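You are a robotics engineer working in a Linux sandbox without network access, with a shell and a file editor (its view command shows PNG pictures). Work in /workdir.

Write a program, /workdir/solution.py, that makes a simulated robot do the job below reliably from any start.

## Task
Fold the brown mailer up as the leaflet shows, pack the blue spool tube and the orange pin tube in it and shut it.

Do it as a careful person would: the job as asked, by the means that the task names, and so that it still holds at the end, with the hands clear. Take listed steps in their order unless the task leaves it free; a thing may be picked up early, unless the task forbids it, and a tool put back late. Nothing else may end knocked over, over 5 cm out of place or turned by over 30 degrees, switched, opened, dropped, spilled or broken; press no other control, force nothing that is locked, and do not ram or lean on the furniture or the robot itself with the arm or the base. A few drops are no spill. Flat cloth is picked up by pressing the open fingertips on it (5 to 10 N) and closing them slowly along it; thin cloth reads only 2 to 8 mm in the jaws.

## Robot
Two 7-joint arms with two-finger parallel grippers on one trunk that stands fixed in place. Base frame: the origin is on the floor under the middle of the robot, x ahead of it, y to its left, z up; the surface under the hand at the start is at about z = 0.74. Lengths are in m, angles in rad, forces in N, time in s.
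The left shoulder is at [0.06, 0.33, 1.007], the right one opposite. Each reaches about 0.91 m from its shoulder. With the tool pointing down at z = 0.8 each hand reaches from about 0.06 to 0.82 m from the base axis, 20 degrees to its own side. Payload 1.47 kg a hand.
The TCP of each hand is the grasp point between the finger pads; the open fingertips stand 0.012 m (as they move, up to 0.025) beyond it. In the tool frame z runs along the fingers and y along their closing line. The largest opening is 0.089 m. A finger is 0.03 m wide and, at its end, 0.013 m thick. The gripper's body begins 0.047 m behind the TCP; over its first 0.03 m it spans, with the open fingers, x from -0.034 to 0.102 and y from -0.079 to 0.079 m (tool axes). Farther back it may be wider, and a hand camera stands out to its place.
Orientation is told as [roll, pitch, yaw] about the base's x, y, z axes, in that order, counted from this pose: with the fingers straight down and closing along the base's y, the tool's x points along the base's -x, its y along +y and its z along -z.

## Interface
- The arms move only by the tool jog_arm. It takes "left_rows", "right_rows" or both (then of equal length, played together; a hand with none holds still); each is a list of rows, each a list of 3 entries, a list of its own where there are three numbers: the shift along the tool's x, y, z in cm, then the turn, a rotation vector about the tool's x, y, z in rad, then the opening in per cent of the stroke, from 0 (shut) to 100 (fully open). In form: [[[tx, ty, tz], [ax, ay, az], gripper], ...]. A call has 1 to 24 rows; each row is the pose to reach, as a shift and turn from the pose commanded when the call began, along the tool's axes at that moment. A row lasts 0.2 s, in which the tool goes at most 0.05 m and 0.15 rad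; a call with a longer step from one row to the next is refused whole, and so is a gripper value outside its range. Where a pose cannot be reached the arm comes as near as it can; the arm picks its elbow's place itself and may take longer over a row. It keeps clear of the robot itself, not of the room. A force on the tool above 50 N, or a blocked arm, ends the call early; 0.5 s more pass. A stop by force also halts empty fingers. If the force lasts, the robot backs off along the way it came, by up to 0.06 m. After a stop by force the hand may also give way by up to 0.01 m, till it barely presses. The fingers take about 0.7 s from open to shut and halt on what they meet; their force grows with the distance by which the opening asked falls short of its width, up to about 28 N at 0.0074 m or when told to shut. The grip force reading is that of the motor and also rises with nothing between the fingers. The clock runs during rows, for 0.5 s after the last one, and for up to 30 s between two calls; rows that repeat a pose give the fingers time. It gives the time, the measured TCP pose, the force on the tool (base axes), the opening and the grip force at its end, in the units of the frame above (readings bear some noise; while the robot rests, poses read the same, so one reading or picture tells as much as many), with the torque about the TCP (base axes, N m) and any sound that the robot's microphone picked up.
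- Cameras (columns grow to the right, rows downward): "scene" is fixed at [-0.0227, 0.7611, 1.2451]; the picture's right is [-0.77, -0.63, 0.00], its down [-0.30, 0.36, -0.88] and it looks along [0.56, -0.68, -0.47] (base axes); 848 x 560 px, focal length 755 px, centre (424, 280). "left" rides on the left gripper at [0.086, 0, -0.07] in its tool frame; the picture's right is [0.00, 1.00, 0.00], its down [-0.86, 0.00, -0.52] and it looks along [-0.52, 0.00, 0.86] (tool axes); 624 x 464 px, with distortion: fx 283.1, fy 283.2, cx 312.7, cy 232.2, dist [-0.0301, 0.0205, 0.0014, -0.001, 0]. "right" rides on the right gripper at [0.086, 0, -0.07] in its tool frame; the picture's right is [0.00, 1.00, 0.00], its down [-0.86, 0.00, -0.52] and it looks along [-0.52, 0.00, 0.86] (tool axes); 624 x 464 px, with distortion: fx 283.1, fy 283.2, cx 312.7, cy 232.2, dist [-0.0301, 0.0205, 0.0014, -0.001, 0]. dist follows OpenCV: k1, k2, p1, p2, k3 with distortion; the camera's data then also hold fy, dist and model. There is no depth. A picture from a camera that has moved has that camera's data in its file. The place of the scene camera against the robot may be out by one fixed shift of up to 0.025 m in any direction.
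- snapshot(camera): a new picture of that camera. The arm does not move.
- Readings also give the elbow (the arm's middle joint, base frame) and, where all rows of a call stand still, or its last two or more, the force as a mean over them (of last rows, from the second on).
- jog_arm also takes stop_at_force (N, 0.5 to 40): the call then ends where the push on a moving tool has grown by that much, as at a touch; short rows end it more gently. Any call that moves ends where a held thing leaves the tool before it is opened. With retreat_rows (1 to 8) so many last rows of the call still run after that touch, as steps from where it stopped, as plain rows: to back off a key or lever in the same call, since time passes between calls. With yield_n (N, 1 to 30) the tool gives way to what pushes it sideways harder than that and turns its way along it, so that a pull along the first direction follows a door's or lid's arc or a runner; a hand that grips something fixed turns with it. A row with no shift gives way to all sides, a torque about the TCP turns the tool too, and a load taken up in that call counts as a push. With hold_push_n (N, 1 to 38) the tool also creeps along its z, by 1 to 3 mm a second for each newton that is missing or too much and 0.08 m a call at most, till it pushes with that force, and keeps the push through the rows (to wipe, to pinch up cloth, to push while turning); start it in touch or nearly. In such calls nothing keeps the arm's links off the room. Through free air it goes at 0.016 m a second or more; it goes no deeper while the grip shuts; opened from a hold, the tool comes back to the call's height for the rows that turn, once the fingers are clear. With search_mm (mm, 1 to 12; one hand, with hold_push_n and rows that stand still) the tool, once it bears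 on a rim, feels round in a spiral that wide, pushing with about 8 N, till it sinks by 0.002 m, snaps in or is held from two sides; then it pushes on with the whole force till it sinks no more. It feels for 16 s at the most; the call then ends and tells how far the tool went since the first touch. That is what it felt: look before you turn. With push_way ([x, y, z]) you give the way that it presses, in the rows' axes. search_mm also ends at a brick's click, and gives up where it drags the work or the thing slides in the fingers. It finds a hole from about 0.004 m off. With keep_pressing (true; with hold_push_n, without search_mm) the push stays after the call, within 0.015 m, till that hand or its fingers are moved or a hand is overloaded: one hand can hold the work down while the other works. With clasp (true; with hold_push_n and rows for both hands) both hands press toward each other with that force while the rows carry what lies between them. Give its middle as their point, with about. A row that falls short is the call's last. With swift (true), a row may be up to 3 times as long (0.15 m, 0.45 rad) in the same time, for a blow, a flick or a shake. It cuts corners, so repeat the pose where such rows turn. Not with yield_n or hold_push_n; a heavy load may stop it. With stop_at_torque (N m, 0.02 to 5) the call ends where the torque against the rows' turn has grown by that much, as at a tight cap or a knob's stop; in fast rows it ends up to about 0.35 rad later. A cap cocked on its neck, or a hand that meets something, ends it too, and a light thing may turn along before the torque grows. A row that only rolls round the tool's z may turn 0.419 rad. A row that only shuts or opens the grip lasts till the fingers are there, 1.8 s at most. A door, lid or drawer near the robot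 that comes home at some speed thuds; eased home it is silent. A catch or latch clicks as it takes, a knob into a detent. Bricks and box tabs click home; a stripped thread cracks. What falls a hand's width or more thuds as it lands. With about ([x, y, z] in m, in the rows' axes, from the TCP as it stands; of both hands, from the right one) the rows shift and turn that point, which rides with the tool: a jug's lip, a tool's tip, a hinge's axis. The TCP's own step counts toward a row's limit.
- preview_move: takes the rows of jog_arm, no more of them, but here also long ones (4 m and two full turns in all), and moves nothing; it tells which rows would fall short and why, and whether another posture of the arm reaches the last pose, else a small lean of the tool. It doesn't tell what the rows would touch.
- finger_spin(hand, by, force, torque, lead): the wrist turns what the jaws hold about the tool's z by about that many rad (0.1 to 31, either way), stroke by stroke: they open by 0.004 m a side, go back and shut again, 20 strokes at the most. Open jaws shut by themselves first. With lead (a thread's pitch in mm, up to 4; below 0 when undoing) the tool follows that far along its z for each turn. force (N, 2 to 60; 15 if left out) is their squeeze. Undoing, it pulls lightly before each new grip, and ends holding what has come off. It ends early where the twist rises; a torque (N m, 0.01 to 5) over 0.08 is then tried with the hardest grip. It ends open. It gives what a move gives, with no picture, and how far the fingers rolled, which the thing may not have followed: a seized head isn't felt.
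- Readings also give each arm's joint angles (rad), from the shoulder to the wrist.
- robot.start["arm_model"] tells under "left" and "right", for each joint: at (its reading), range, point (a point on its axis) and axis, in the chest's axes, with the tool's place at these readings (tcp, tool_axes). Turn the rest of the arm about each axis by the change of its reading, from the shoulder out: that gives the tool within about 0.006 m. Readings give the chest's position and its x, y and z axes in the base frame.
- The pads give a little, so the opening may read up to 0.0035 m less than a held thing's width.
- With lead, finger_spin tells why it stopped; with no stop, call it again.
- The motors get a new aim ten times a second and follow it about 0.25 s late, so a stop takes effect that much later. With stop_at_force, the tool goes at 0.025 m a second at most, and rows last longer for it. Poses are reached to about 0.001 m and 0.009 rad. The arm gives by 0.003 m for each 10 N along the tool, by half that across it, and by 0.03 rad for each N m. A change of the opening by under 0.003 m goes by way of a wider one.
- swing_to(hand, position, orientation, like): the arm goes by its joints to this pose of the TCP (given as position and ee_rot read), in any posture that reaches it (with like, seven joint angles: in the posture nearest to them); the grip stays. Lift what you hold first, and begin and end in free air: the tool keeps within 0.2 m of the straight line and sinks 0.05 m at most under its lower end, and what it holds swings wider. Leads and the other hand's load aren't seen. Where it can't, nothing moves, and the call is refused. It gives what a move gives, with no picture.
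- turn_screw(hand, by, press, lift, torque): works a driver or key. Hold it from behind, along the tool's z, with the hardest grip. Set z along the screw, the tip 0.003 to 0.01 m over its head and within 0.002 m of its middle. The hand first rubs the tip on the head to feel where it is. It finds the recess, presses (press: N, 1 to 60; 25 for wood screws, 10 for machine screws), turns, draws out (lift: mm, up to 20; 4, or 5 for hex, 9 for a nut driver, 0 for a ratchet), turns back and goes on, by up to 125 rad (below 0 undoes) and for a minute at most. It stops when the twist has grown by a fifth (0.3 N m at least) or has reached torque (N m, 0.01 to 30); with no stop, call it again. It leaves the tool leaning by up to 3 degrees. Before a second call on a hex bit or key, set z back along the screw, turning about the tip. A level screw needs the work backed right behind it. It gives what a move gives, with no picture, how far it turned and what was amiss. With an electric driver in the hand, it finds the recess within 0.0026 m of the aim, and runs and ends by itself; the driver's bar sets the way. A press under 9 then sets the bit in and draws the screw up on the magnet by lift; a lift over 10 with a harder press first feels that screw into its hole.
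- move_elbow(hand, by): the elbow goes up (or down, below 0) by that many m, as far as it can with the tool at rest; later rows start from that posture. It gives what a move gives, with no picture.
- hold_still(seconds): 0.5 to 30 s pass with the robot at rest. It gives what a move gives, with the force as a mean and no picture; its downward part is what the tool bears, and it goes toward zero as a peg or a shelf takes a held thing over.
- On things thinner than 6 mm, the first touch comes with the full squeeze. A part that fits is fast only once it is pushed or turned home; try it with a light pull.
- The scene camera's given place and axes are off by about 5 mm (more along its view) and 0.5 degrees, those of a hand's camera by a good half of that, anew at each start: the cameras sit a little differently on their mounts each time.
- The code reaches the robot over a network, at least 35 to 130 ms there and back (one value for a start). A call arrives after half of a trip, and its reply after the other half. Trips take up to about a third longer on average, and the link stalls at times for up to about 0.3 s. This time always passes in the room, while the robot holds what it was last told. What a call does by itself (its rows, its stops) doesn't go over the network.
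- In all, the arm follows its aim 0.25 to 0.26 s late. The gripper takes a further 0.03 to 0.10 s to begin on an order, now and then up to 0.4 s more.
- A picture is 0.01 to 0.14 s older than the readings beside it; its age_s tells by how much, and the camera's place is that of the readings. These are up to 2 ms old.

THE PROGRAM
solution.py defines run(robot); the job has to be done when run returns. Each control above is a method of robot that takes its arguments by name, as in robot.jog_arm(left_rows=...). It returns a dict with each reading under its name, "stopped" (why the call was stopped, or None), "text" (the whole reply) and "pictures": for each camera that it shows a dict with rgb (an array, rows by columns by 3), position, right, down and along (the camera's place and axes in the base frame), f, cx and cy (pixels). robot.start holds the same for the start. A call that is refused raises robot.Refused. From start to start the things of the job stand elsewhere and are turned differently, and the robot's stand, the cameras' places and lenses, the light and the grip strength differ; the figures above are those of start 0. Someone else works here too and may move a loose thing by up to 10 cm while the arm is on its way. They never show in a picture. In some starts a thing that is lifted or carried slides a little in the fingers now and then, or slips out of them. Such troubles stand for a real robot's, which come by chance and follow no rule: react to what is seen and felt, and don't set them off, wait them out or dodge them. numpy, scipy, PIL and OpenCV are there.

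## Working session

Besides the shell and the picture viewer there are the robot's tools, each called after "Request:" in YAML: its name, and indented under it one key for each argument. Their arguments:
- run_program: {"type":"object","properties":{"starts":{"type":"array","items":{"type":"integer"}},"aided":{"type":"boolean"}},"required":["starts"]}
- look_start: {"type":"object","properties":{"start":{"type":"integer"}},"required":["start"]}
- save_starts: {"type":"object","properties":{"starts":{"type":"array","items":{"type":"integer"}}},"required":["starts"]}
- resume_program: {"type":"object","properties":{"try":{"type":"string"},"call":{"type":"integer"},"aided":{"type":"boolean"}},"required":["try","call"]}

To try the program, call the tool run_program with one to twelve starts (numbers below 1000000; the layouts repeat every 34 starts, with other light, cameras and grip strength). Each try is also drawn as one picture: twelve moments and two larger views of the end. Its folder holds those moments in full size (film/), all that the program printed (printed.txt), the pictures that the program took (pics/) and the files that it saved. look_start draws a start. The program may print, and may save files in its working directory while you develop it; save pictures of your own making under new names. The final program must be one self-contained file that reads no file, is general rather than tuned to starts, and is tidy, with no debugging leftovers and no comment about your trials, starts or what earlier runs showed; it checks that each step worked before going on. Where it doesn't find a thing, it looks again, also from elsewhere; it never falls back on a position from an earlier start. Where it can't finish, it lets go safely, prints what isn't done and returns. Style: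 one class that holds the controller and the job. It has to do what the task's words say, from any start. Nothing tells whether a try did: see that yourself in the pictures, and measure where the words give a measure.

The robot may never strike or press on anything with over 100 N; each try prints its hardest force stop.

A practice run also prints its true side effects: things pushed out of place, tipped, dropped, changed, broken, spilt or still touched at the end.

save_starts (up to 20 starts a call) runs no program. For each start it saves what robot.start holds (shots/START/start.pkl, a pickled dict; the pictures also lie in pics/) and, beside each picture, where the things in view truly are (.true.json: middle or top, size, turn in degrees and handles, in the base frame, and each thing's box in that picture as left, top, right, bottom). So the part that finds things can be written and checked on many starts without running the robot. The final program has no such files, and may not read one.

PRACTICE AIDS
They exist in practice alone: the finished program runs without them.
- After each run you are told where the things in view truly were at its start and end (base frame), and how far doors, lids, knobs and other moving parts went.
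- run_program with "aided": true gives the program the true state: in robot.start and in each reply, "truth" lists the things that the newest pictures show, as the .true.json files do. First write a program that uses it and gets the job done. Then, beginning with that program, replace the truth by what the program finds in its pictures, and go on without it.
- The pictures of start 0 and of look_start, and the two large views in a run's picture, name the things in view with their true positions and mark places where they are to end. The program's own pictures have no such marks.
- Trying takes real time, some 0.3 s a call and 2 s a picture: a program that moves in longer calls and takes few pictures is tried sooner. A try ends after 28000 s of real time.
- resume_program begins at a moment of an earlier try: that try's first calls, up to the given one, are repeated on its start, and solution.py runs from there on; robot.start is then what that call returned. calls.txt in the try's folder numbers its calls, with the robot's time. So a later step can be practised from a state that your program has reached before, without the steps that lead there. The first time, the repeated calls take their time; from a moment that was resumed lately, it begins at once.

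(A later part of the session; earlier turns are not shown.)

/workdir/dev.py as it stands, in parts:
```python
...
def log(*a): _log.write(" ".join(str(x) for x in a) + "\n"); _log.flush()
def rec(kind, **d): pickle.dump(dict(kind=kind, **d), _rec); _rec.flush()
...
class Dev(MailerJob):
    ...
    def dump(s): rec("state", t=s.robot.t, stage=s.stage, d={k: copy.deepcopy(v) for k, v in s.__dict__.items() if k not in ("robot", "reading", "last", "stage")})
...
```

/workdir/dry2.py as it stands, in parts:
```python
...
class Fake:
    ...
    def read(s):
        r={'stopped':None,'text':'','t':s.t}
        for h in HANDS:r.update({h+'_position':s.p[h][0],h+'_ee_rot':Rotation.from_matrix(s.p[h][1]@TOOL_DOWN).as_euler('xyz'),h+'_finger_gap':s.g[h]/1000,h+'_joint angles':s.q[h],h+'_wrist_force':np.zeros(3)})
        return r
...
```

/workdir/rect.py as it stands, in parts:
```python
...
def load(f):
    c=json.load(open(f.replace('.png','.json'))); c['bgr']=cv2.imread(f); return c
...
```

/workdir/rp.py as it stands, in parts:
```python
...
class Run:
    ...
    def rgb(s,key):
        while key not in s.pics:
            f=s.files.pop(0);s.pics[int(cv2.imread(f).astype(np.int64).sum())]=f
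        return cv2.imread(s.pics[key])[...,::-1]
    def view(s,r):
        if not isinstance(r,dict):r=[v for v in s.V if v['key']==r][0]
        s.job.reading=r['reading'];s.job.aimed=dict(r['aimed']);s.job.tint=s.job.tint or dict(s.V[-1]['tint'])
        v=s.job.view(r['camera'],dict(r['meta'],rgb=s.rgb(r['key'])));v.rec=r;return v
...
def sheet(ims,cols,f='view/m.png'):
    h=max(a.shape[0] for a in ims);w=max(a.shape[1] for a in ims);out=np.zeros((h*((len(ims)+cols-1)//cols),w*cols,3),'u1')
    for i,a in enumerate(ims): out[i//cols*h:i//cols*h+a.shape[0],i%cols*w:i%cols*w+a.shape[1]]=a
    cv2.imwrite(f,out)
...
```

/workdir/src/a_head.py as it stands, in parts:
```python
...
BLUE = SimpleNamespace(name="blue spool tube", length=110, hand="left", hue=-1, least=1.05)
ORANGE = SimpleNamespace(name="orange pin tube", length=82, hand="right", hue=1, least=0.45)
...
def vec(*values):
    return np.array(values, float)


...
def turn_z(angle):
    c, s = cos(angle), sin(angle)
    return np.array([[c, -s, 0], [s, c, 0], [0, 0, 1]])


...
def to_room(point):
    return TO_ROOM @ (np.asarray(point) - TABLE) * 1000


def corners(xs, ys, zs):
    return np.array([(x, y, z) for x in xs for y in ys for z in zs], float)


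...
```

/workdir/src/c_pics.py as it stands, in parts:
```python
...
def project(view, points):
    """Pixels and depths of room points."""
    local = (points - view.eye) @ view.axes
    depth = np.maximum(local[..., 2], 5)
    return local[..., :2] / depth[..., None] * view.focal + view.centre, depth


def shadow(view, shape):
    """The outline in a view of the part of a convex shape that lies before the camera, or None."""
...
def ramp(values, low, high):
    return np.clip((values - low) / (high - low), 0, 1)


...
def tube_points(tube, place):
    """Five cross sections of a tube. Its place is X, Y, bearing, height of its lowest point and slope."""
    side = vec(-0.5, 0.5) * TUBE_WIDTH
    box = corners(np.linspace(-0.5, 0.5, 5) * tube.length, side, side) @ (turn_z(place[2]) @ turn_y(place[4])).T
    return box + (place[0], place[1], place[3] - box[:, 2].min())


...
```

```bash
cd /workdir; cat mk2.py dev.py ed.py rp.py t21.py x3.py f.sed
```

```text
"""mk2.py [last=N] [tries=N] [loud=N] [from=RUN:T] [extra=file] | final : build solution.py"""
import sys,os,pickle,zlib,base64,build
o=dict(a.split('=') for a in sys.argv[1:] if '=' in a);src=build.source()
def records(run):
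    with open(f'runs/{run}/rec.pkl','rb') as f:
        while True:
            try:yield pickle.load(f)
            except EOFError:return
if __name__=='__main__':
    if 'final' in sys.argv: open('solution.py','w').write(src);sys.exit()
    res=None
    if 'from' in o:
        run,t=o['from'].split(':');S=[r for r in records(run) if r['kind']=='state' and r['t']<=float(t)+.6][-1]
        calls=[l.split() for l in open(f'runs/{run}/calls.txt')];c=[x for x in calls if x[0].isdigit() and float(x[1])<=S['t']+.051][-1]
        print('resume',run,'t',S['t'],'stage',S['stage'],'call',c);res=base64.b64encode(zlib.compress(pickle.dumps(S))).decode()
    tail=f"\nDEV_LINE={src.count(chr(10))+1};LAST={o.get('last',99)};TRIES={o.get('tries',3)};LOUD={o.get('loud',24)};WATCH={o.get('watch','').split(',')};EXTRA=None\nRESUME={res!r}\n"
    open('solution.py','w').write(src+tail+open('dev.py').read()+(open(o['extra']).read() if 'extra' in o else ''))


# ---------------------------------------------------------------- development wrapper
import pickle, time, traceback, sys, copy, builtins
np.set_printoptions(precision=1, suppress=True, linewidth=220)
_log = open("log.txt", "w"); _rec = open("rec.pkl", "wb")
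def log(*a): _log.write(" ".join(str(x) for x in a) + "\n"); _log.flush()
def rec(kind, **d): pickle.dump(dict(kind=kind, **d), _rec); _rec.flush()
def print(*a): log("PRINT", *a); builtins.print(*a)
LONG = {"front": "front wall", "back": "back wall", "lid": "lid", "flap": "tuck flap"}
for _s in HANDS:
    LONG.update({f"{_s} {a}": f"{_s} {b}" for a, b in (("front ear", "front ear"), ("back ear", "back ear"), ("wing", "lid wing"), ("outer", "outer wall"), ("top", "wall top"), ("inner", "inner wall"))})
SHORT = dict(zip(MODEL.names[1:], "fw bw lid tuck lfe lbe lw lo lt li rfe rbe rw ro rt ri".split()))
def f1(v): return "(" + " ".join(f"{x:.1f}" for x in v) + ")"
def f0(v): return "(" + " ".join(f"{x:.0f}" for x in v) + ")"
def where():
    f = sys._getframe(); n = []
    while f:
        if f.f_lineno < DEV_LINE and "solution" in f.f_code.co_filename + "solution" and f.f_globals.get("DEV_LINE") and f.f_code.co_name not in ("jog", "move", "swing", "reach", "<lambda>", "<listcomp>", "wait", "bring", "bear_down"):
            n.append(f"{f.f_code.co_name}:{f.f_lineno}")
        f = f.f_back
    return (n + ["?"])[0]
class Spy:
    def __init__(s, robot): s.r = robot; s.start = robot.start; s.Refused = robot.Refused; s.t = robot.start["t"]; s.T = {}; s.seen = {}; s.truth(robot.start)
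    def truth(s, r):
        t = r.get("truth") or []
        if isinstance(t, dict): t = t.get("things", [])
        for x in t: s.T[x["name"]] = x; s.seen[x["name"]] = s.t
    def __getattr__(s, name):
        def call(**kw):
            try: r = getattr(s.r, name)(**kw)
            except s.Refused as e: log("  REFUSED", name, where(), str(e)[:200]); raise
            s.t = r.get("t", s.t)
            if name == "snapshot": s.truth(r); return r
            if name == "preview_move": return r
            F = {h: TO_ROOM @ r[h + "_wrist_force"] for h in HANDS}
            extra = [l[:150] for l in r["text"].split("\n") if l and not l.startswith(("t:", "left_", "right_", "chest", "left joints", "right joints", "hardest", "stops so"))]
            rec("call", name=name, at=where(), kw=kw, r={k: v for k, v in r.items() if k not in ("pictures", "truth", "arm_model")}, side=s.job.side, state=s.job.state.copy())
            if extra or r["stopped"] or max(np.linalg.norm(f) for f in F.values()) > LOUD:
                log(f"   {s.t:.0f} {where()}", *(f"{h[0]}F{f0(F[h])} g{1000*r[h+'_finger_gap']:.1f}" for h in HANDS), r["stopped"] or "", *extra)
            return r
        return call
KEEP = "state".split()
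class Dev(MailerJob):
    stage = 0; last = None
    def dump(s): rec("state", t=s.robot.t, stage=s.stage, d={k: copy.deepcopy(v) for k, v in s.__dict__.items() if k not in ("robot", "reading", "last", "stage")})
    def true_state(s):
        T = s.robot.T; out = np.full(len(s.state), np.nan); new = lambda n: n in T and s.robot.t - s.robot.seen[n] < 1.5
        if new("brown mailer"): m = T["brown mailer"]; out[:3] = *to_room(m["centre"])[:2], (m["yaw"] + 270) % 360 - 180
        for i, n in enumerate(MODEL.names[1:]):
            if new("brown mailer " + LONG[n]): out[3 + i] = T["brown mailer " + LONG[n]]["now"]
        return out
    def report(s, tag):
        t = s.true_state(); d = s.state - t; d[2] = wrap(d[2]); tilt = s.robot.T.get("brown mailer", {}).get("tilt")
        log(f"  {tag} {s.robot.t:.0f} {f1(s.state[:3])} err{f1(d[:3])}" + (f" tilt{tilt}" if tilt else ""), f"sh{s.last.share:.2f}" if s.last else "",
            *(f"{SHORT[n]}={a:.0f}" + (f"/{b:.0f}" if abs(a - b) > 2.5 else "?" if np.isnan(b) and s.robot.T else "") for n, a, b in zip(MODEL.names[1:], s.state[3:], t[3:])
              if abs(a - b) > 2.5 or not (abs(a) < 2.5 or abs(a - 90) < 2.5)))
        rec("truth", t=s.robot.t, est=s.state.copy(), true=t)
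    def fit(s, *a, **k): s.last = MailerJob.fit(s, *a, **k); return s.last
    def view(s, camera, picture=None):
        picture = picture or s.robot.snapshot(camera=camera)["pictures"][camera]
        rec("view", t=s.robot.t, camera=camera, at=where(), meta={k: v for k, v in picture.items() if k != "rgb"}, key=int(picture["rgb"].astype(np.int64).sum()),
            reading={k: v for k, v in s.reading.items() if k not in ("pictures", "truth", "arm_model", "text")}, aimed=dict(s.aimed), mounts=s.mounts.copy(), tint=dict(s.tint),
            true=s.true_state(), things={k: v for k, v in s.robot.T.items() if "tube" in k})
        v = MailerJob.view(s, camera, picture); v.key = int(picture["rgb"].astype(np.int64).sum()); return v
    def track(s, views, guesses=({},), calibrate=False, **k):
        rec("track", t=s.robot.t, keys=[v.key for v in views], guesses=guesses, state=s.state.copy(), side=s.side, mounts=s.mounts.copy(), true=s.true_state(), calibrate=calibrate)
        try: return MailerJob.track(s, views, guesses, calibrate, **k)
        except Setback: log("  TRACK FAILED"); raise
        finally: s.report("track")
    def tube_in(s, views, tube, perched=False):
        rec("tube", t=s.robot.t, keys=[v.key for v in views], name=tube.name, perched=perched, state=s.state.copy(), mounts=s.mounts.copy(), true=s.robot.T.get(tube.name))
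        p = MailerJob.tube_in(s, views, tube, perched); t = s.robot.T.get(tube.name)
        true = np.r_[to_room(t["centre"])[:2], t["yaw"] + 90, to_room(t["centre"])[2] - 13, 0] if t else np.full(5, np.nan)
        d = None if p is None else p - true
        if d is not None: d[2] = wrap(d[2], 180)
        log(f"  tube {tube.name[:4]} {s.robot.t:.0f}", "".join(v.camera[0] for v in views), f0(true) if p is None else f0(p), "NONE" if p is None else "err" + f1(d), f"tilt{t['tilt']}" if t and t.get("tilt") else "")
        return p
    def achieve(s, what, done, step, check, tries=3):
        def step2():
            s.dump(); log(f"> {getattr(step, '__qualname__', '').replace('MailerJob.', '').replace('.<locals>.step', '')} {s.side[0]} {s.robot.t:.0f}")
            try: step()
            except Setback as e: log("  SETBACK", str(e)[:150]); raise
        def check2(): check(); s.dump()
        return MailerJob.achieve(s, what, done, step2, check2, min(tries, TRIES) if tries <= 3 else tries)
    def move(s, *a, **k):
        MailerJob.move(s, *a, **k); w = where()
        if w.split(":")[0] in WATCH and s.robot.T:
            for c in ("scene", s.helper): s.robot.snapshot(camera=c)
            t = s.true_state(); d = t[:3] - s.state[:3]; g = lambda n: t[s.panel(n) + 2]
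            names = ("lid", "flap", "left wing", "right wing") if s.stage > 6 else ("outer", "top", "inner", "back", "front")
            log(f"  watch {s.robot.t:.0f} {w} d{f0(d)}", f0([g(n) for n in names]), *(f"F{f0(turn_z(-s.state[2]) @ s.force(h))}" for h in (s.worker, s.helper)), f"g{s.gap(s.worker):.1f}")
    def map_table(s, *a):
        s.report("survey"); MailerJob.map_table(s, *a); log("  edge", s.edge, "sides", s.sides, "home", s.home, "mounts", *map(f1, s.mounts))
    def stages(s):
        def wrapped(i, name, stage):
            def go():
                s.stage = i; s.dump(); log(f"== {i} {name} t={s.robot.t:.0f} real={time.time() - T0:.0f}"); stage()
            return name, go
        return [wrapped(i, *x) for i, x in enumerate(MailerJob.stages(s))][s.stage:LAST + 1]
T0 = time.time()
def run(robot):
    spy = Spy(robot); job = spy.job = Dev(spy)
    if RESUME:
        import zlib, base64
        d = pickle.loads(zlib.decompress(base64.b64decode(RESUME))); job.__dict__.update(d["d"]); job.stage = d["stage"]
    try:
        EXTRA(job) if EXTRA else job.run()
    except Exception:
        log(traceback.format_exc()); builtins.print("CRASH", traceback.format_exc()[-300:])
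    job.dump(); log(f"== end t={spy.t:.0f} real={time.time() - T0:.0f}")
def sub(f,a,b,n=1):
    p=f'/workdir/src/{f}.py' if '.' not in f else '/workdir/'+f;s=open(p).read();assert s.count(a)>=1,(f,a[:60]);assert n==0 or s.count(a)==n,(f,a[:60],s.count(a));open(p,'w').write(s.replace(a,b))
def between(f,a,b,new):
    p=f'/workdir/src/{f}.py';s=open(p).read();i=s.index(a);k=s.index(b,i+1);open(p,'w').write(s[:i]+new+s[k:])
"""offline replay of recorded views with the current source"""
import sys,glob,build,pickle,time
exec(build.source())
from mk2 import records
np.set_printoptions(precision=1,suppress=True,linewidth=200)
SHORT=dict(zip(MODEL.names[1:],"fw bw lid tuck lfe lbe lw lo lt li rfe rbe rw ro rt ri".split()))
f1=lambda v:'('+' '.join(f'{x:.1f}' for x in v)+')'
class Run:
    def __init__(s,run):
        s.run=run;s.R=list(records(run));s.V=[r for r in s.R if r['kind']=='view'];s.T=[r for r in s.R if r['kind']=='track'];s.S=[r for r in s.R if r['kind']=='state'];s.pics={}
        s.files=sorted(glob.glob(f'runs/{run}/pics/*.png'),key=lambda f:int(f.split('/')[-1].split('_')[0]))
        s.job=MailerJob(SimpleNamespace(start=s.V[0]['reading']))
    def rgb(s,key):
        while key not in s.pics:
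            f=s.files.pop(0);s.pics[int(cv2.imread(f).astype(np.int64).sum())]=f
        return cv2.imread(s.pics[key])[...,::-1]
    def view(s,r):
        if not isinstance(r,dict):r=[v for v in s.V if v['key']==r][0]
        s.job.reading=r['reading'];s.job.aimed=dict(r['aimed']);s.job.tint=s.job.tint or dict(s.V[-1]['tint'])
        v=s.job.view(r['camera'],dict(r['meta'],rgb=s.rgb(r['key'])));v.rec=r;return v
    def at(s,t):
        s.job.__dict__.update([r for r in s.S if r['t']<=t][-1]['d']);return s.job
def overlay(v,state,sc=1,reach=3):
    im=np.exp(v.light)[...,None]*np.exp(np.stack([-(v.yellow+.3),0*v.red,v.red+.17],-1))
    im=(255*np.clip(im/190,0,1)**.8*(.6+.4*v.free[...,None])).astype('u1');im=cv2.resize(im,None,fx=sc,fy=sc,interpolation=cv2.INTER_CUBIC)
    m=match_edges(v,panel_frames(state),reach)
    for p,n,o,q,ol,g in zip(m.pixels,m.normal,m.offset,m.quality,m.outline,m.grain):
        good=q>.25 and abs(o)<1.2+1.2/g
        cv2.circle(im,tuple(((p+.5)*sc*16-8).astype(int).tolist()),20,((0,255,0) if ol else (255,255,0)) if good else ((0,0,255) if ol else (255,0,255)),-1,cv2.LINE_AA,4)
    return im
def sheet(ims,cols,f='view/m.png'):
    h=max(a.shape[0] for a in ims);w=max(a.shape[1] for a in ims);out=np.zeros((h*((len(ims)+cols-1)//cols),w*cols,3),'u1')
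    for i,a in enumerate(ims): out[i//cols*h:i//cols*h+a.shape[0],i%cols*w:i%cols*w+a.shape[1]]=a
    cv2.imwrite(f,out)
def folds(est,true): return ' '.join(f"{SHORT[n]}={a:.0f}"+(f"/{b:.0f}" if abs(a-b)>2.5 else '?' if np.isnan(b) else '') for n,a,b in zip(MODEL.names[1:],est[3:],true[3:]) if abs(a-b)>2.5 or not(abs(a)<2.5 or abs(a-90)<2.5))
"""tube views: t21.py run t [run t ...] -> crops with the true tube drawn"""
exec(open('rp.py').read())
ims=[];a=sys.argv[1:]
for run,t in zip(a[::2],a[1::2]):
    R=Run(run);r=min([r for r in R.R if r['kind']=='tube'],key=lambda r:abs(r['t']-float(t)))
    R.job.mounts=r['mounts'];print(r['name'],r['true'])
    for k in r['keys']:
        v=R.view(k);im=R.rgb(k)[...,::-1].copy();m=v.rec['meta']
        im=cv2.undistort(im,np.array([[v.focal[0],0,v.centre[0]],[0,v.focal[1],v.centre[1]],[0,0,1]]),vec(*m.get('dist',[0]*5)))
        c=project(v,np.r_[r['state'][:2],30][None])[0][0];d=project(v,np.r_[r['state'][:2],30][None])[1][0];h=int(120*v.focal[0]/d)
        for tube in (BLUE,ORANGE):
            for b in tube_blobs(v,tube): cv2.polylines(im,[b.hull.astype(np.int32)],True,(0,255,0),1)
        M=np.array([[200/h,0,200-c[0]*200/h],[0,200/h,150-c[1]*200/h]]);ims.append(cv2.warpAffine(im,M,(400,300),flags=cv2.INTER_CUBIC))
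sheet(ims,4)

# fault injection: drop each tube once on its way over the wall; go on to the lid whatever happens
def _carry(s, tube, way, speed):
    if speed == 40 and tube.name not in s.__dict__.setdefault("dropped", set()):
        s.dropped.add(tube.name); rng = np.random.default_rng(int(abs(s.robot.start["left_position"][0]) * 1e5) + tube.length)
        x = rng.uniform(-105, -25) if tube is BLUE else rng.uniform(-100, -30); u = 1 + x / (165 if tube is BLUE else 185)
        p = way[0] + u * (way[1] - way[0]); log(f"  INJECT {tube.name[:4]} x={x:.0f}")
        s.jog({tube.hand: [way[0], p]}, hold=1); s.jog({tube.hand: [opened(p, min(OPEN, p[6] + 22))]}, hold=4)
        raise Setback("injected")
    return MailerJob.carry(s, tube, way, speed)
def _pack(s, tube):
    try: MailerJob.pack(s, tube)
    except Unfinished as e: log("  PACK FAILED", e); builtins.print("PACK FAILED", e)
Dev.carry = _carry; Dev.pack = _pack
s/ [lr][tio]=90\/[0-9]*//g; s/ [lr][fb]e=90[?\/][0-9]*//g; s/; the commanded pose is now.*//; s/stopped in row/row/; s/the held thing left the tool/LEFT/; s/  watch//; s/tuck_in://; s/press_lid:/P/; s/the force on the tool passed its limit at//; s/(the readings are.*//
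```

```bash
cd /workdir; ls runs | tail -22 | tr '\n' ' '; echo; for r in runs/051*; do echo $r; grep -n -E "tube (blue|oran)|INJECT" $r/log.txt | awk -F' ' '$4>400 || /INJECT/' | grep -E "INJECT|lrs[lr]" | cut -d: -f2 | head -7 | cut -c1-100; done | head -90; df -h /workdir | tail -1
```

```text
050_start29 051_start25 051_start27 051_start28 051_start30 051_start31 051_start32 051_start33 051_start35 051_start41 051_start47 051_start52 051_start57 052_start0 052_start14 052_start22 053_start0 053_start14 053_start22 054_start0 054_start14 054_start22 
runs/051_start25
  INJECT blue x=-88
  tube blue 518 lrsl (-146 498 4 0 0) err(-2.0 0.8 0.1 -0.0 0.0) tilt90
  tube blue 518 lrsl (-146 498 4 -3 2) err(-1.6 1.1 0.3 -3.3 1.9) tilt90
  tube blue 549 lrsl (-146 498 185 0 0) err(-2.4 0.9 0.7 -0.0 0.0) tilt90
  tube blue 574 lrsl (-146 495 5 0 0) err(-2.8 -0.1 0.5 -0.0 0.0) tilt90
  tube blue 606 lrsl (109 510 0 0 0) err(0.3 0.8 0.1 -3.0 0.0) tilt90
  INJECT oran x=-96
runs/051_start27
  INJECT blue x=-93
  tube blue 539 lrsl (-100 453 10 0 0) err(-4.2 -2.7 1.5 -0.0 0.0) tilt90
  tube blue 539 lrsl (-102 452 12 3 2) err(-6.4 -4.3 2.7 2.6 2.2) tilt90
  tube blue 574 lrsl (78 525 9 0 0) err(0.5 0.1 0.7 -3.0 0.0) tilt90
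  INJECT oran x=-48
  tube blue 607 lrsr (76 536 205 0 0) err(-1.2 0.5 3.4 -3.0 0.0) tilt90
  tube oran 607 lrsr (86 478 13 0 0) err(-19.8 -4.1 1.1 -3.0 0.0) 
runs/051_start28
  INJECT blue x=-56
  tube blue 556 lrsl (-25 490 3 0 0) err(16.2 -0.3 1.8 -3.0 0.0) 
  tube blue 556 lrsl (-32 490 2 -25 -40) err(9.4 -0.3 0.9 -27.6 -40.4) 
  tube blue 587 lrsl (-24 490 182 0 0) err(16.6 -0.2 1.0 -3.0 0.0) 
  tube blue 587 lrsl (-29 490 181 -14 40) err(12.2 -0.3 -0.2 -16.7 39.5) 
  tube blue 619 lrsl (-22 490 2 0 0) err(19.4 -0.1 0.8 -3.0 0.0) 
  tube blue 619 lrsl (-26 490 0 -4 -39) err(14.7 -0.4 -0.8 -6.7 -38.8) 
runs/051_start30
  INJECT blue x=-72
  tube blue 536 lrsl (-24 489 -3 0 0) err(3.2 -0.6 -0.2 -3.0 0.0) 
  tube blue 536 lrsl (-23 489 -3 1 -23) err(3.8 -0.7 -0.1 -2.3 -22.5) 
  tube blue 569 lrsl (-25 487 -2 0 0) err(2.0 -1.2 0.1 -3.0 0.0) 
  tube blue 569 lrsl (-23 487 -2 3 -21) err(3.6 -1.1 0.4 0.4 -20.5) 
  tube blue 601 lrsl (-22 486 -2 0 0) err(4.6 -2.0 0.0 -3.0 0.0) 
  tube blue 601 lrsl (-22 486 -1 -0 -23) err(4.6 -1.6 0.6 -3.5 -23.4) 
runs/051_start31
  INJECT blue x=-45
  tube blue 497 lrsl (-24 543 24 0 0) err(0.4 1.3 0.5 -3.0 0.0) 
  tube blue 497 lrsl (-24 544 24 2 1) err(-0.2 1.7 0.8 -1.1 1.0) 
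  tube blue 540 lrsl (-9 571 200 0 0) err(0.6 2.2 2.7 -3.0 0.0) 
  INJECT oran x=-69
  tube blue 570 lrsr (-9 572 21 0 0) err(1.3 3.0 4.1 -3.0 0.0) 
  tube oran 570 lrsr (36 532 55 31 0) NONE tilt90
runs/051_start32
  INJECT blue x=-64
  tube blue 591 lrsl (-41 496 -20 0 0) err(-1.1 -1.3 0.4 -3.0 0.0) 
  tube blue 591 lrsl (-41 495 -18 1 -12) err(-0.8 -1.8 1.8 -1.9 -12.5) 
  tube blue 635 lrsl (-20 518 160 0 0) err(-2.8 2.3 -4.1 -3.0 0.0) 
  tube blue 660 lrsr (-18 517 161 0 0) err(-1.5 1.2 -3.3 -3.0 0.0) 
  tube oran 660 lrsr (201 660 85 0 0) err(-1.4 -2.6 -3.4 -0.0 0.0) 
  INJECT oran x=-85
runs/051_start33
  INJECT blue x=-39
  tube blue 516 lrsl (-48 534 7 0 0) err(-2.5 0.5 -1.2 -3.0 0.0) 
  tube blue 516 lrsl (-48 532 7 12 -6) err(-2.8 -0.6 -0.7 8.7 -5.6) 
  tube blue 558 lrsl (-21 558 184 0 0) err(0.5 0.1 0.1 -3.0 0.0) 
  INJECT oran x=-57
  tube blue 588 lrsr (-26 569 15 0 0) err(-1.9 -0.2 0.4 -3.0 0.0) 
  tube oran 588 lrsr (12 531 27 0 0) err(-0.3 -0.7 -0.3 -3.0 0.0) tilt90
runs/051_start35
  INJECT blue x=-92
  tube blue 523 lrsl (-154 526 12 0 0) err(-1.0 0.9 -0.3 -0.0 0.0) tilt90
  tube blue 523 lrsl (-154 526 12 -3 2) err(-0.9 1.1 0.3 -2.8 2.4) tilt90
  tube blue 553 lrsl (-153 528 193 0 0) err(-0.3 2.5 0.9 -0.0 0.0) tilt90
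  tube blue 584 lrsl (100 504 181 0 0) err(1.3 1.5 0.7 -3.0 0.0) tilt90
  INJECT oran x=-46
  tube blue 614 lrsr (99 503 181 0 0) err(-0.3 1.2 0.5 -3.0 0.0) tilt90
runs/051_start41
  INJECT blue x=-75
  tube blue 530 lrsl (-29 486 1 0 0) err(0.6 0.1 0.8 -3.0 0.0) 
  tube blue 530 lrsl (-29 486 1 -1 -19) err(1.0 0.3 0.7 -4.0 -19.4) 
  tube blue 575 lrsl (-32 504 182 0 0) err(1.2 0.4 0.2 -3.0 0.0) 
  INJECT oran x=-59
  tube blue 607 lrsr (-36 510 9 0 0) err(-2.6 1.6 1.2 -3.0 0.0) 
  tube oran 607 lrsr (23 488 69 0 0) err(-1.5 3.5 4.1 -21.0 0.0) tilt30
runs/051_start47
  INJECT blue x=-102
  tube blue 540 lrsl (-149 481 184 0 0) err(-0.6 -0.6 0.0 -0.0 0.0) 
  tube blue 540 lrsl (-148 481 184 -2 -1) err(-0.3 -0.6 -0.0 -2.0 -0.6) 
  tube blue 570 lrsl (-150 481 5 0 0) err(-1.6 -0.9 1.2 -0.0 0.0) 
  tube blue 600 lrsl (109 511 -1 0 0) err(1.6 -1.4 -0.2 -3.0 0.0) 
  INJECT oran x=-48
  tube blue 631 lrsr (105 515 183 0 0) err(-1.5 0.1 -0.0 -3.0 0.0) 
runs/051_start52
  INJECT blue x=-96
  tube blue 560 lrsl (-124 477 -20 0 0) err(-1.9 -1.2 0.6 -0.0 0.0) 
  tube blue 560 lrsl (-124 477 -20 -2 1) err(-1.6 -1.2 0.6 -1.8 1.1) 
  tube blue 591 lrsl (-124 477 160 0 0) err(-1.8 -1.4 1.5 -0.0 0.0) 
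  tube blue 623 lrsl (132 506 180 0 0) err(0.7 -1.1 -0.7 -3.0 0.0) 
  INJECT oran x=-97
  tube blue 653 lrsr (128 507 181 0 0) err(-2.7 0.1 0.1 -3.0 0.0) 
runs/051_start57
  INJECT blue x=-58
/dev/vda        252G  2.7G   79G   4% /
```

```bash
cd /workdir; cat > t22.py <<'E'
"""top views with colour measures: t22.py run t ..."""
exec(open('rp.py').read())
ims=[];a=sys.argv[1:]
for run,t in zip(a[::2],a[1::2]):
    R=Run(run);r=min([r for r in R.R if r['kind']=='tube' and len(r['keys'])>3],key=lambda r:abs(r['t']-float(t)))
    R.job.mounts=r['mounts'];k=r['keys'][-1]
    v=R.view(k);im=R.rgb(k)[...,::-1].copy();m=v.rec['meta']
    im=cv2.undistort(im,np.array([[v.focal[0],0,v.centre[0]],[0,v.focal[1],v.centre[1]],[0,0,1]]),vec(*m.get('dist',[0]*5)))
    c=project(v,np.r_[r['state'][:2],30][None])[0][0];d=project(v,np.r_[r['state'][:2],30][None])[1][0];h=int(100*v.focal[0]/d)
    M=np.array([[150/h,0,150-c[0]*150/h],[0,150/h,150-c[1]*150/h]]);w=lambda x:cv2.warpAffine(x,M,(300,300),flags=cv2.INTER_CUBIC)
    col=lambda x,lo,hi:cv2.applyColorMap((ramp(x,lo,hi)*255).astype('u1'),cv2.COLORMAP_TURBO)
    ims+=[w((255*(im/255)**.6).astype('u1')),w(col(v.red,-1.5,1)),w(col(v.yellow,-1.5,1)),w(col(v.light,2,5.5))]
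sheet(ims,4)
E
python3 t22.py 051_start28 556 051_start25 640 051_start31 570 051_start41 607
```

```text
(no output)
```

View /workdir/view/m.png

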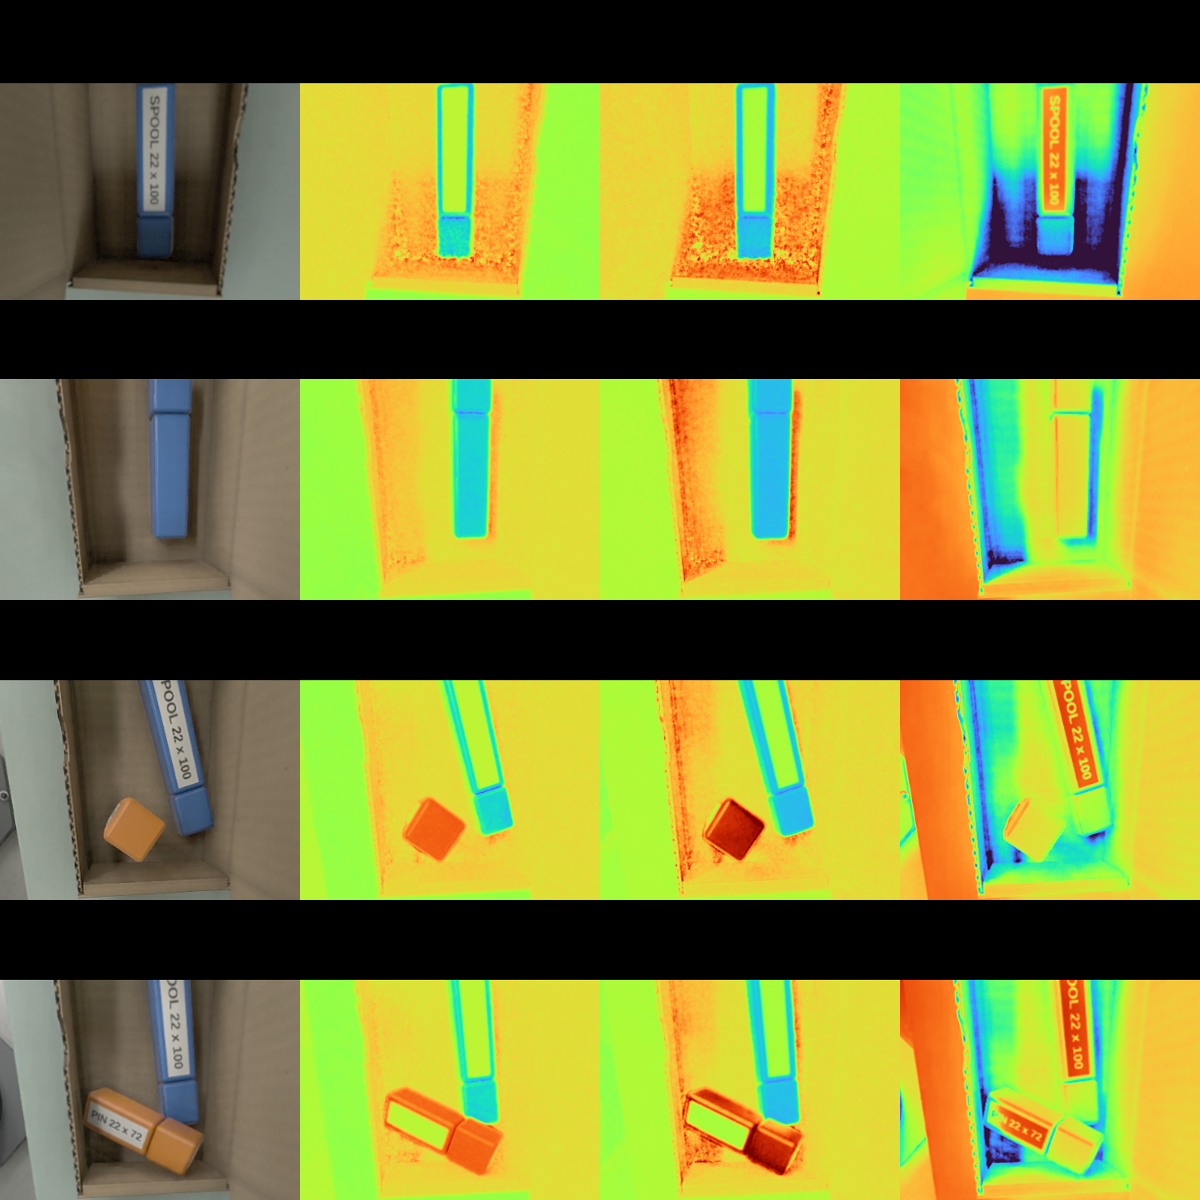

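```bash
cd /workdir; cat > t23.py <<'E'
"""colour statistics of tubes and card in box views"""
exec(open('rp.py').read())
from multiprocessing import Pool
def one(run):
    R=Run(run);out=[]
    for r in [r for r in R.R if r['kind']=='tube' and len(r['keys'])>3 and not r['perched']]:
        R.job.mounts=r['mounts']
        for k in r['keys']:
            v=R.view(k)
            if v.camera=='scene':continue
            m=v.rec['meta'];rgb=cv2.undistort(np.ascontiguousarray(R.rgb(k)),np.array([[v.focal[0],0,v.centre[0]],[0,v.focal[1],v.centre[1]],[0,0,1]]),vec(*m.get('dist',[0]*5)))
            rgb=cv2.GaussianBlur(rgb.astype('f4'),(0,0),1)
            box=np.zeros(v.red.shape,'u1');cv2.fillConvexPoly(box,shadow(v,corners((-80,80),(-48,48),(0,60))@turn_z(r['state'][2]).T+np.r_[r['state'][:2],0]),1)
            ok=True;M={}
            for tube in (BLUE,ORANGE):
                t=v.rec['things'].get(tube.name)
                if t is None: continue
                c=to_room(t['centre'])
                if c[2]>18: ok=False
                mm=np.zeros_like(box);sh=shadow(v,tube_points(tube,np.r_[c[:2],t['yaw']+90,c[2]-13,0]))
                if sh is not None: cv2.fillConvexPoly(mm,sh,1)
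                M[tube.name]=mm
            if not ok or len(M)<2:continue
            card=box&(1-cv2.dilate(M[BLUE.name]|M[ORANGE.name],np.ones((15,15))))&(v.free>0)
            out.append(('card',rgb[card>0][::5],R.job.tint[v.camera]))
            if k==r['keys'][-1]:
                for n,mm in M.items():out.append((n[:4],rgb[(cv2.erode(mm,np.ones((7,7)))&box&(v.free>0))>0],R.job.tint[v.camera]))
    return out
runs=[r.split('/')[1] for r in sorted(glob.glob('runs/051*'))]
D=sum(Pool(4).map(one,runs),[]);pickle.dump(D,open('col.pkl','wb'))
E
python3 t23.py; cat > t24.py <<'E'
import pickle,numpy as np,cv2
D=pickle.load(open('col.pkl','rb'));ims=[]
for c in (1,8):
  for what in ('red','sum'):
    im=np.zeros((350,450,3),'f4')
    for n,rgb,t in D:
        if not len(rgb):continue
        L=np.log(rgb+c);r=L[:,0]-L[:,1]-t[0];y=L[:,1]-L[:,2]-t[1];l=np.log(rgb+1).mean(1)
        x=r*2 if what=='red' else r+y
        im[...,{'card':1,'blue':0,'oran':2}[n]]+=np.histogram2d(5.5-l,x,(350,450),((0,5.5),(-2.5,2)))[0]
    im=np.clip(np.log1p(im)/4,0,1)*255;im=im.astype('u1')
    for x in np.arange(-2,2,.5):cv2.line(im,(int((x+2.5)*100),0),(int((x+2.5)*100),350),(90,90,90));cv2.putText(im,f'{x}',(int((x+2.5)*100),345),0,.35,(255,255,255))
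    for l in range(1,6):cv2.line(im,(0,int((5.5-l)/5.5*350)),(450,int((5.5-l)/5.5*350)),(90,90,90));cv2.putText(im,f'{l}',(0,int((5.5-l)/5.5*350)),0,.35,(255,255,255))
    cv2.putText(im,f'{what} c={c}',(20,15),0,.5,(255,255,255));ims.append(im)
cv2.imwrite('view/m.png',np.vstack([np.hstack(ims[:2]),np.hstack(ims[2:])]))
E
python3 t24.py
```

```text
(no output)
```

View /workdir/view/m.png

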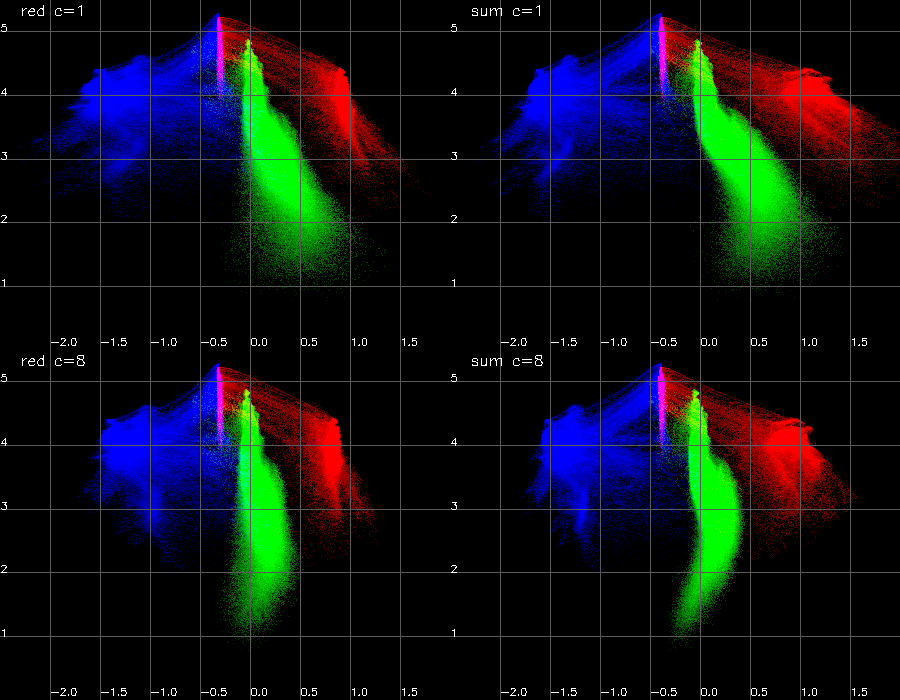

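```bash
cd /workdir; sed -f f.sed runs/051_start32/log.txt | awk '/== 5/,0' | cut -c1-150 | head -60
```

```text
== 5 pack the blue spool tube t=562 real=904
> pack r 562
  tube blue 567 l (-424 483 90 0 0) err(1.4 -2.4 -0.3 -0.0 0.0) 
  tube blue 568 l (-424 482 90 0 0) err(1.5 -2.5 -0.5 -0.0 0.0) 
  track 574 (-21.8 489.5 0.0) err(0.2 -0.5 0.0) sh0.91 lid=3 lt=95
  INJECT blue x=-64
  SETBACK injected
  track 588 (-20.1 495.7 -2.6) err(-0.1 -0.3 0.4) sh0.97 lt=96 li=91/85 rt=91/94
  tube blue 591 lrsl (-41 496 -20 0 0) err(-1.1 -1.3 0.4 -3.0 0.0) 
  tube blue 591 lrsl (-41 495 -18 1 -12) err(-0.8 -1.8 1.8 -1.9 -12.5) 
> pack l 591
   609 touch:669 lF(-1 -0 2) g0.2 rF(-0 -1 0) g0.0 row 2 (right hand): the force on the tool changed by as much as was asked; the commanded pose now l
  track 632 (-20.3 494.2 -1.7) err(-0.3 0.2 0.3) sh0.96 lt=96 li=91/86 rt=91/94
  tube blue 635 lrsl (-20 518 160 0 0) err(-2.8 2.3 -4.1 -3.0 0.0) 
== 6 pack the orange pin tube t=635 real=1000
> pack l 635
  tube oran 639 r (207 662 90 0 0) err(0.6 -0.8 0.4 -0.0 0.0) 
  tube oran 641 r (207 663 90 0 0) err(0.6 -0.4 0.2 -0.0 0.0) 
  track 647 (-20.2 494.3 -1.8) err(-0.2 0.3 0.2) sh0.97 lid=3 lt=97/94 rt=91/94
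   648 lay_in:1135 lF(-1 -0 -0) g0.2 rF(1 0 0) g73.5 stopped (right hand): LEFT
  SETBACK stopped (right hand): LEFT
  track 656 (-20.3 494.2 -1.8) err(-0.3 0.2 0.2) sh0.98 lt=97/94 rt=91/94
  tube blue 660 lrsr (-18 517 161 0 0) err(-1.5 1.2 -3.3 -3.0 0.0) 
  tube oran 660 lrsr (201 660 85 0 0) err(-1.4 -2.6 -3.4 -0.0 0.0) 
> pack r 660
  tube oran 664 r (203 662 -93 0 0) err(1.1 -0.6 -1.4 -0.0 0.0) 
  tube oran 665 r (203 662 87 0 0) err(1.1 -0.5 -1.2 -0.0 0.0) 
  track 671 (-20.3 494.2 -1.8) err(-0.3 0.2 0.2) sh0.97 lt=97/94 rt=91/94
  INJECT oran x=-85
  SETBACK injected
  track 685 (-20.2 494.2 -1.7) err(-0.2 0.2 0.3) sh0.98 lt=97/94 li=89/86 rt=91/94
  tube blue 688 lrsr (-18 516 163 0 0) err(-1.3 0.1 -0.6 -3.0 0.0) 
  tube oran 688 lrsr (116 381 92 0 0) err(0.2 -0.5 -0.0 -0.0 0.0) tilt90
  tube oran 688 lrsr (117 379 93 -6 -4) err(1.3 -2.2 0.5 -5.8 -3.6) tilt90
> pack r 688
  tube oran 693 r (116 380 92 0 0) err(-0.1 -1.1 0.2 -0.0 0.0) tilt90
  tube oran 694 r (116 380 92 0 0) err(0.1 -1.2 -0.3 -0.0 0.0) tilt90
  track 700 (-20.2 494.2 -1.8) err(-0.2 0.2 0.2) sh0.97 lid=3 lt=97/94 li=89/86 rt=91/94
   706 carry:1094 lF(-0 -1 0) g0.2 rF(0 0 -0) g74.1 row 8 (right hand): LEFT
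  SETBACK the tube slipped out
  track 714 (-20.2 494.3 -1.7) err(-0.2 0.3 0.3) sh0.98 lt=97/94 li=89/86 rt=91/94
  tube blue 717 lrsr (-18 517 161 0 0) err(-1.5 1.3 -3.4 -3.0 0.0) 
  tube oran 717 lrsr (134 515 -22 0 0) err(0.8 -1.8 0.5 -0.0 0.0) tilt90
  tube oran 717 lrsr (134 516 -23 -4 0) err(1.5 -1.1 0.0 -3.6 0.0) tilt90
> pack r 717
> hold_front r 717
  track 729 (-19.6 494.6 -1.7) err(0.4 0.6 0.3) sh0.96 lt=97/94 li=88/86 rt=91/94
  track 736 (-114.4 490.4 -0.3) err(-0.4 0.4 -0.3) sh0.96 lt=97/94 li=88/86 rt=91/94
  track 745 (-114.5 490.6 -0.2) err(0.5 0.6 -0.2) sh0.97 lt=99/94 li=88/86 rt=91/94
  tube oran 748 lrsr (133 517 -23 0 0) NONE tilt90
  tube oran 748 lrsr (133 517 -23 0 0) NONE tilt90
  tube oran 748 lrsr (133 517 -23 0 0) NONE tilt90
  tube oran 753 lrs (134 517 -24 0 0) err(1.4 -0.2 -0.9 -0.0 0.0) tilt90
> pack r 753
  tube oran 761 r (134 516 156 0 0) err(1.0 -0.8 -0.8 -0.0 0.0) tilt90
  tube oran 763 r (133 514 -21 0 0) err(0.3 -2.6 2.3 -0.0 0.0) tilt90
  track 769 (-114.7 490.5 -0.2) err(0.3 0.5 -0.2) sh0.97 lid=3 lt=99/94 li=87 rt=91/94
  track 786 (-114.5 490.6 -0.1) err(0.5 0.6 -0.1) sh0.98 lid=3 lt=100/94 li=87
  tube oran 790 lrsr (-114 463 -1 0 0) err(-0.0 -0.5 1.0 -3.0 0.0) tilt90
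> pack r 790
```

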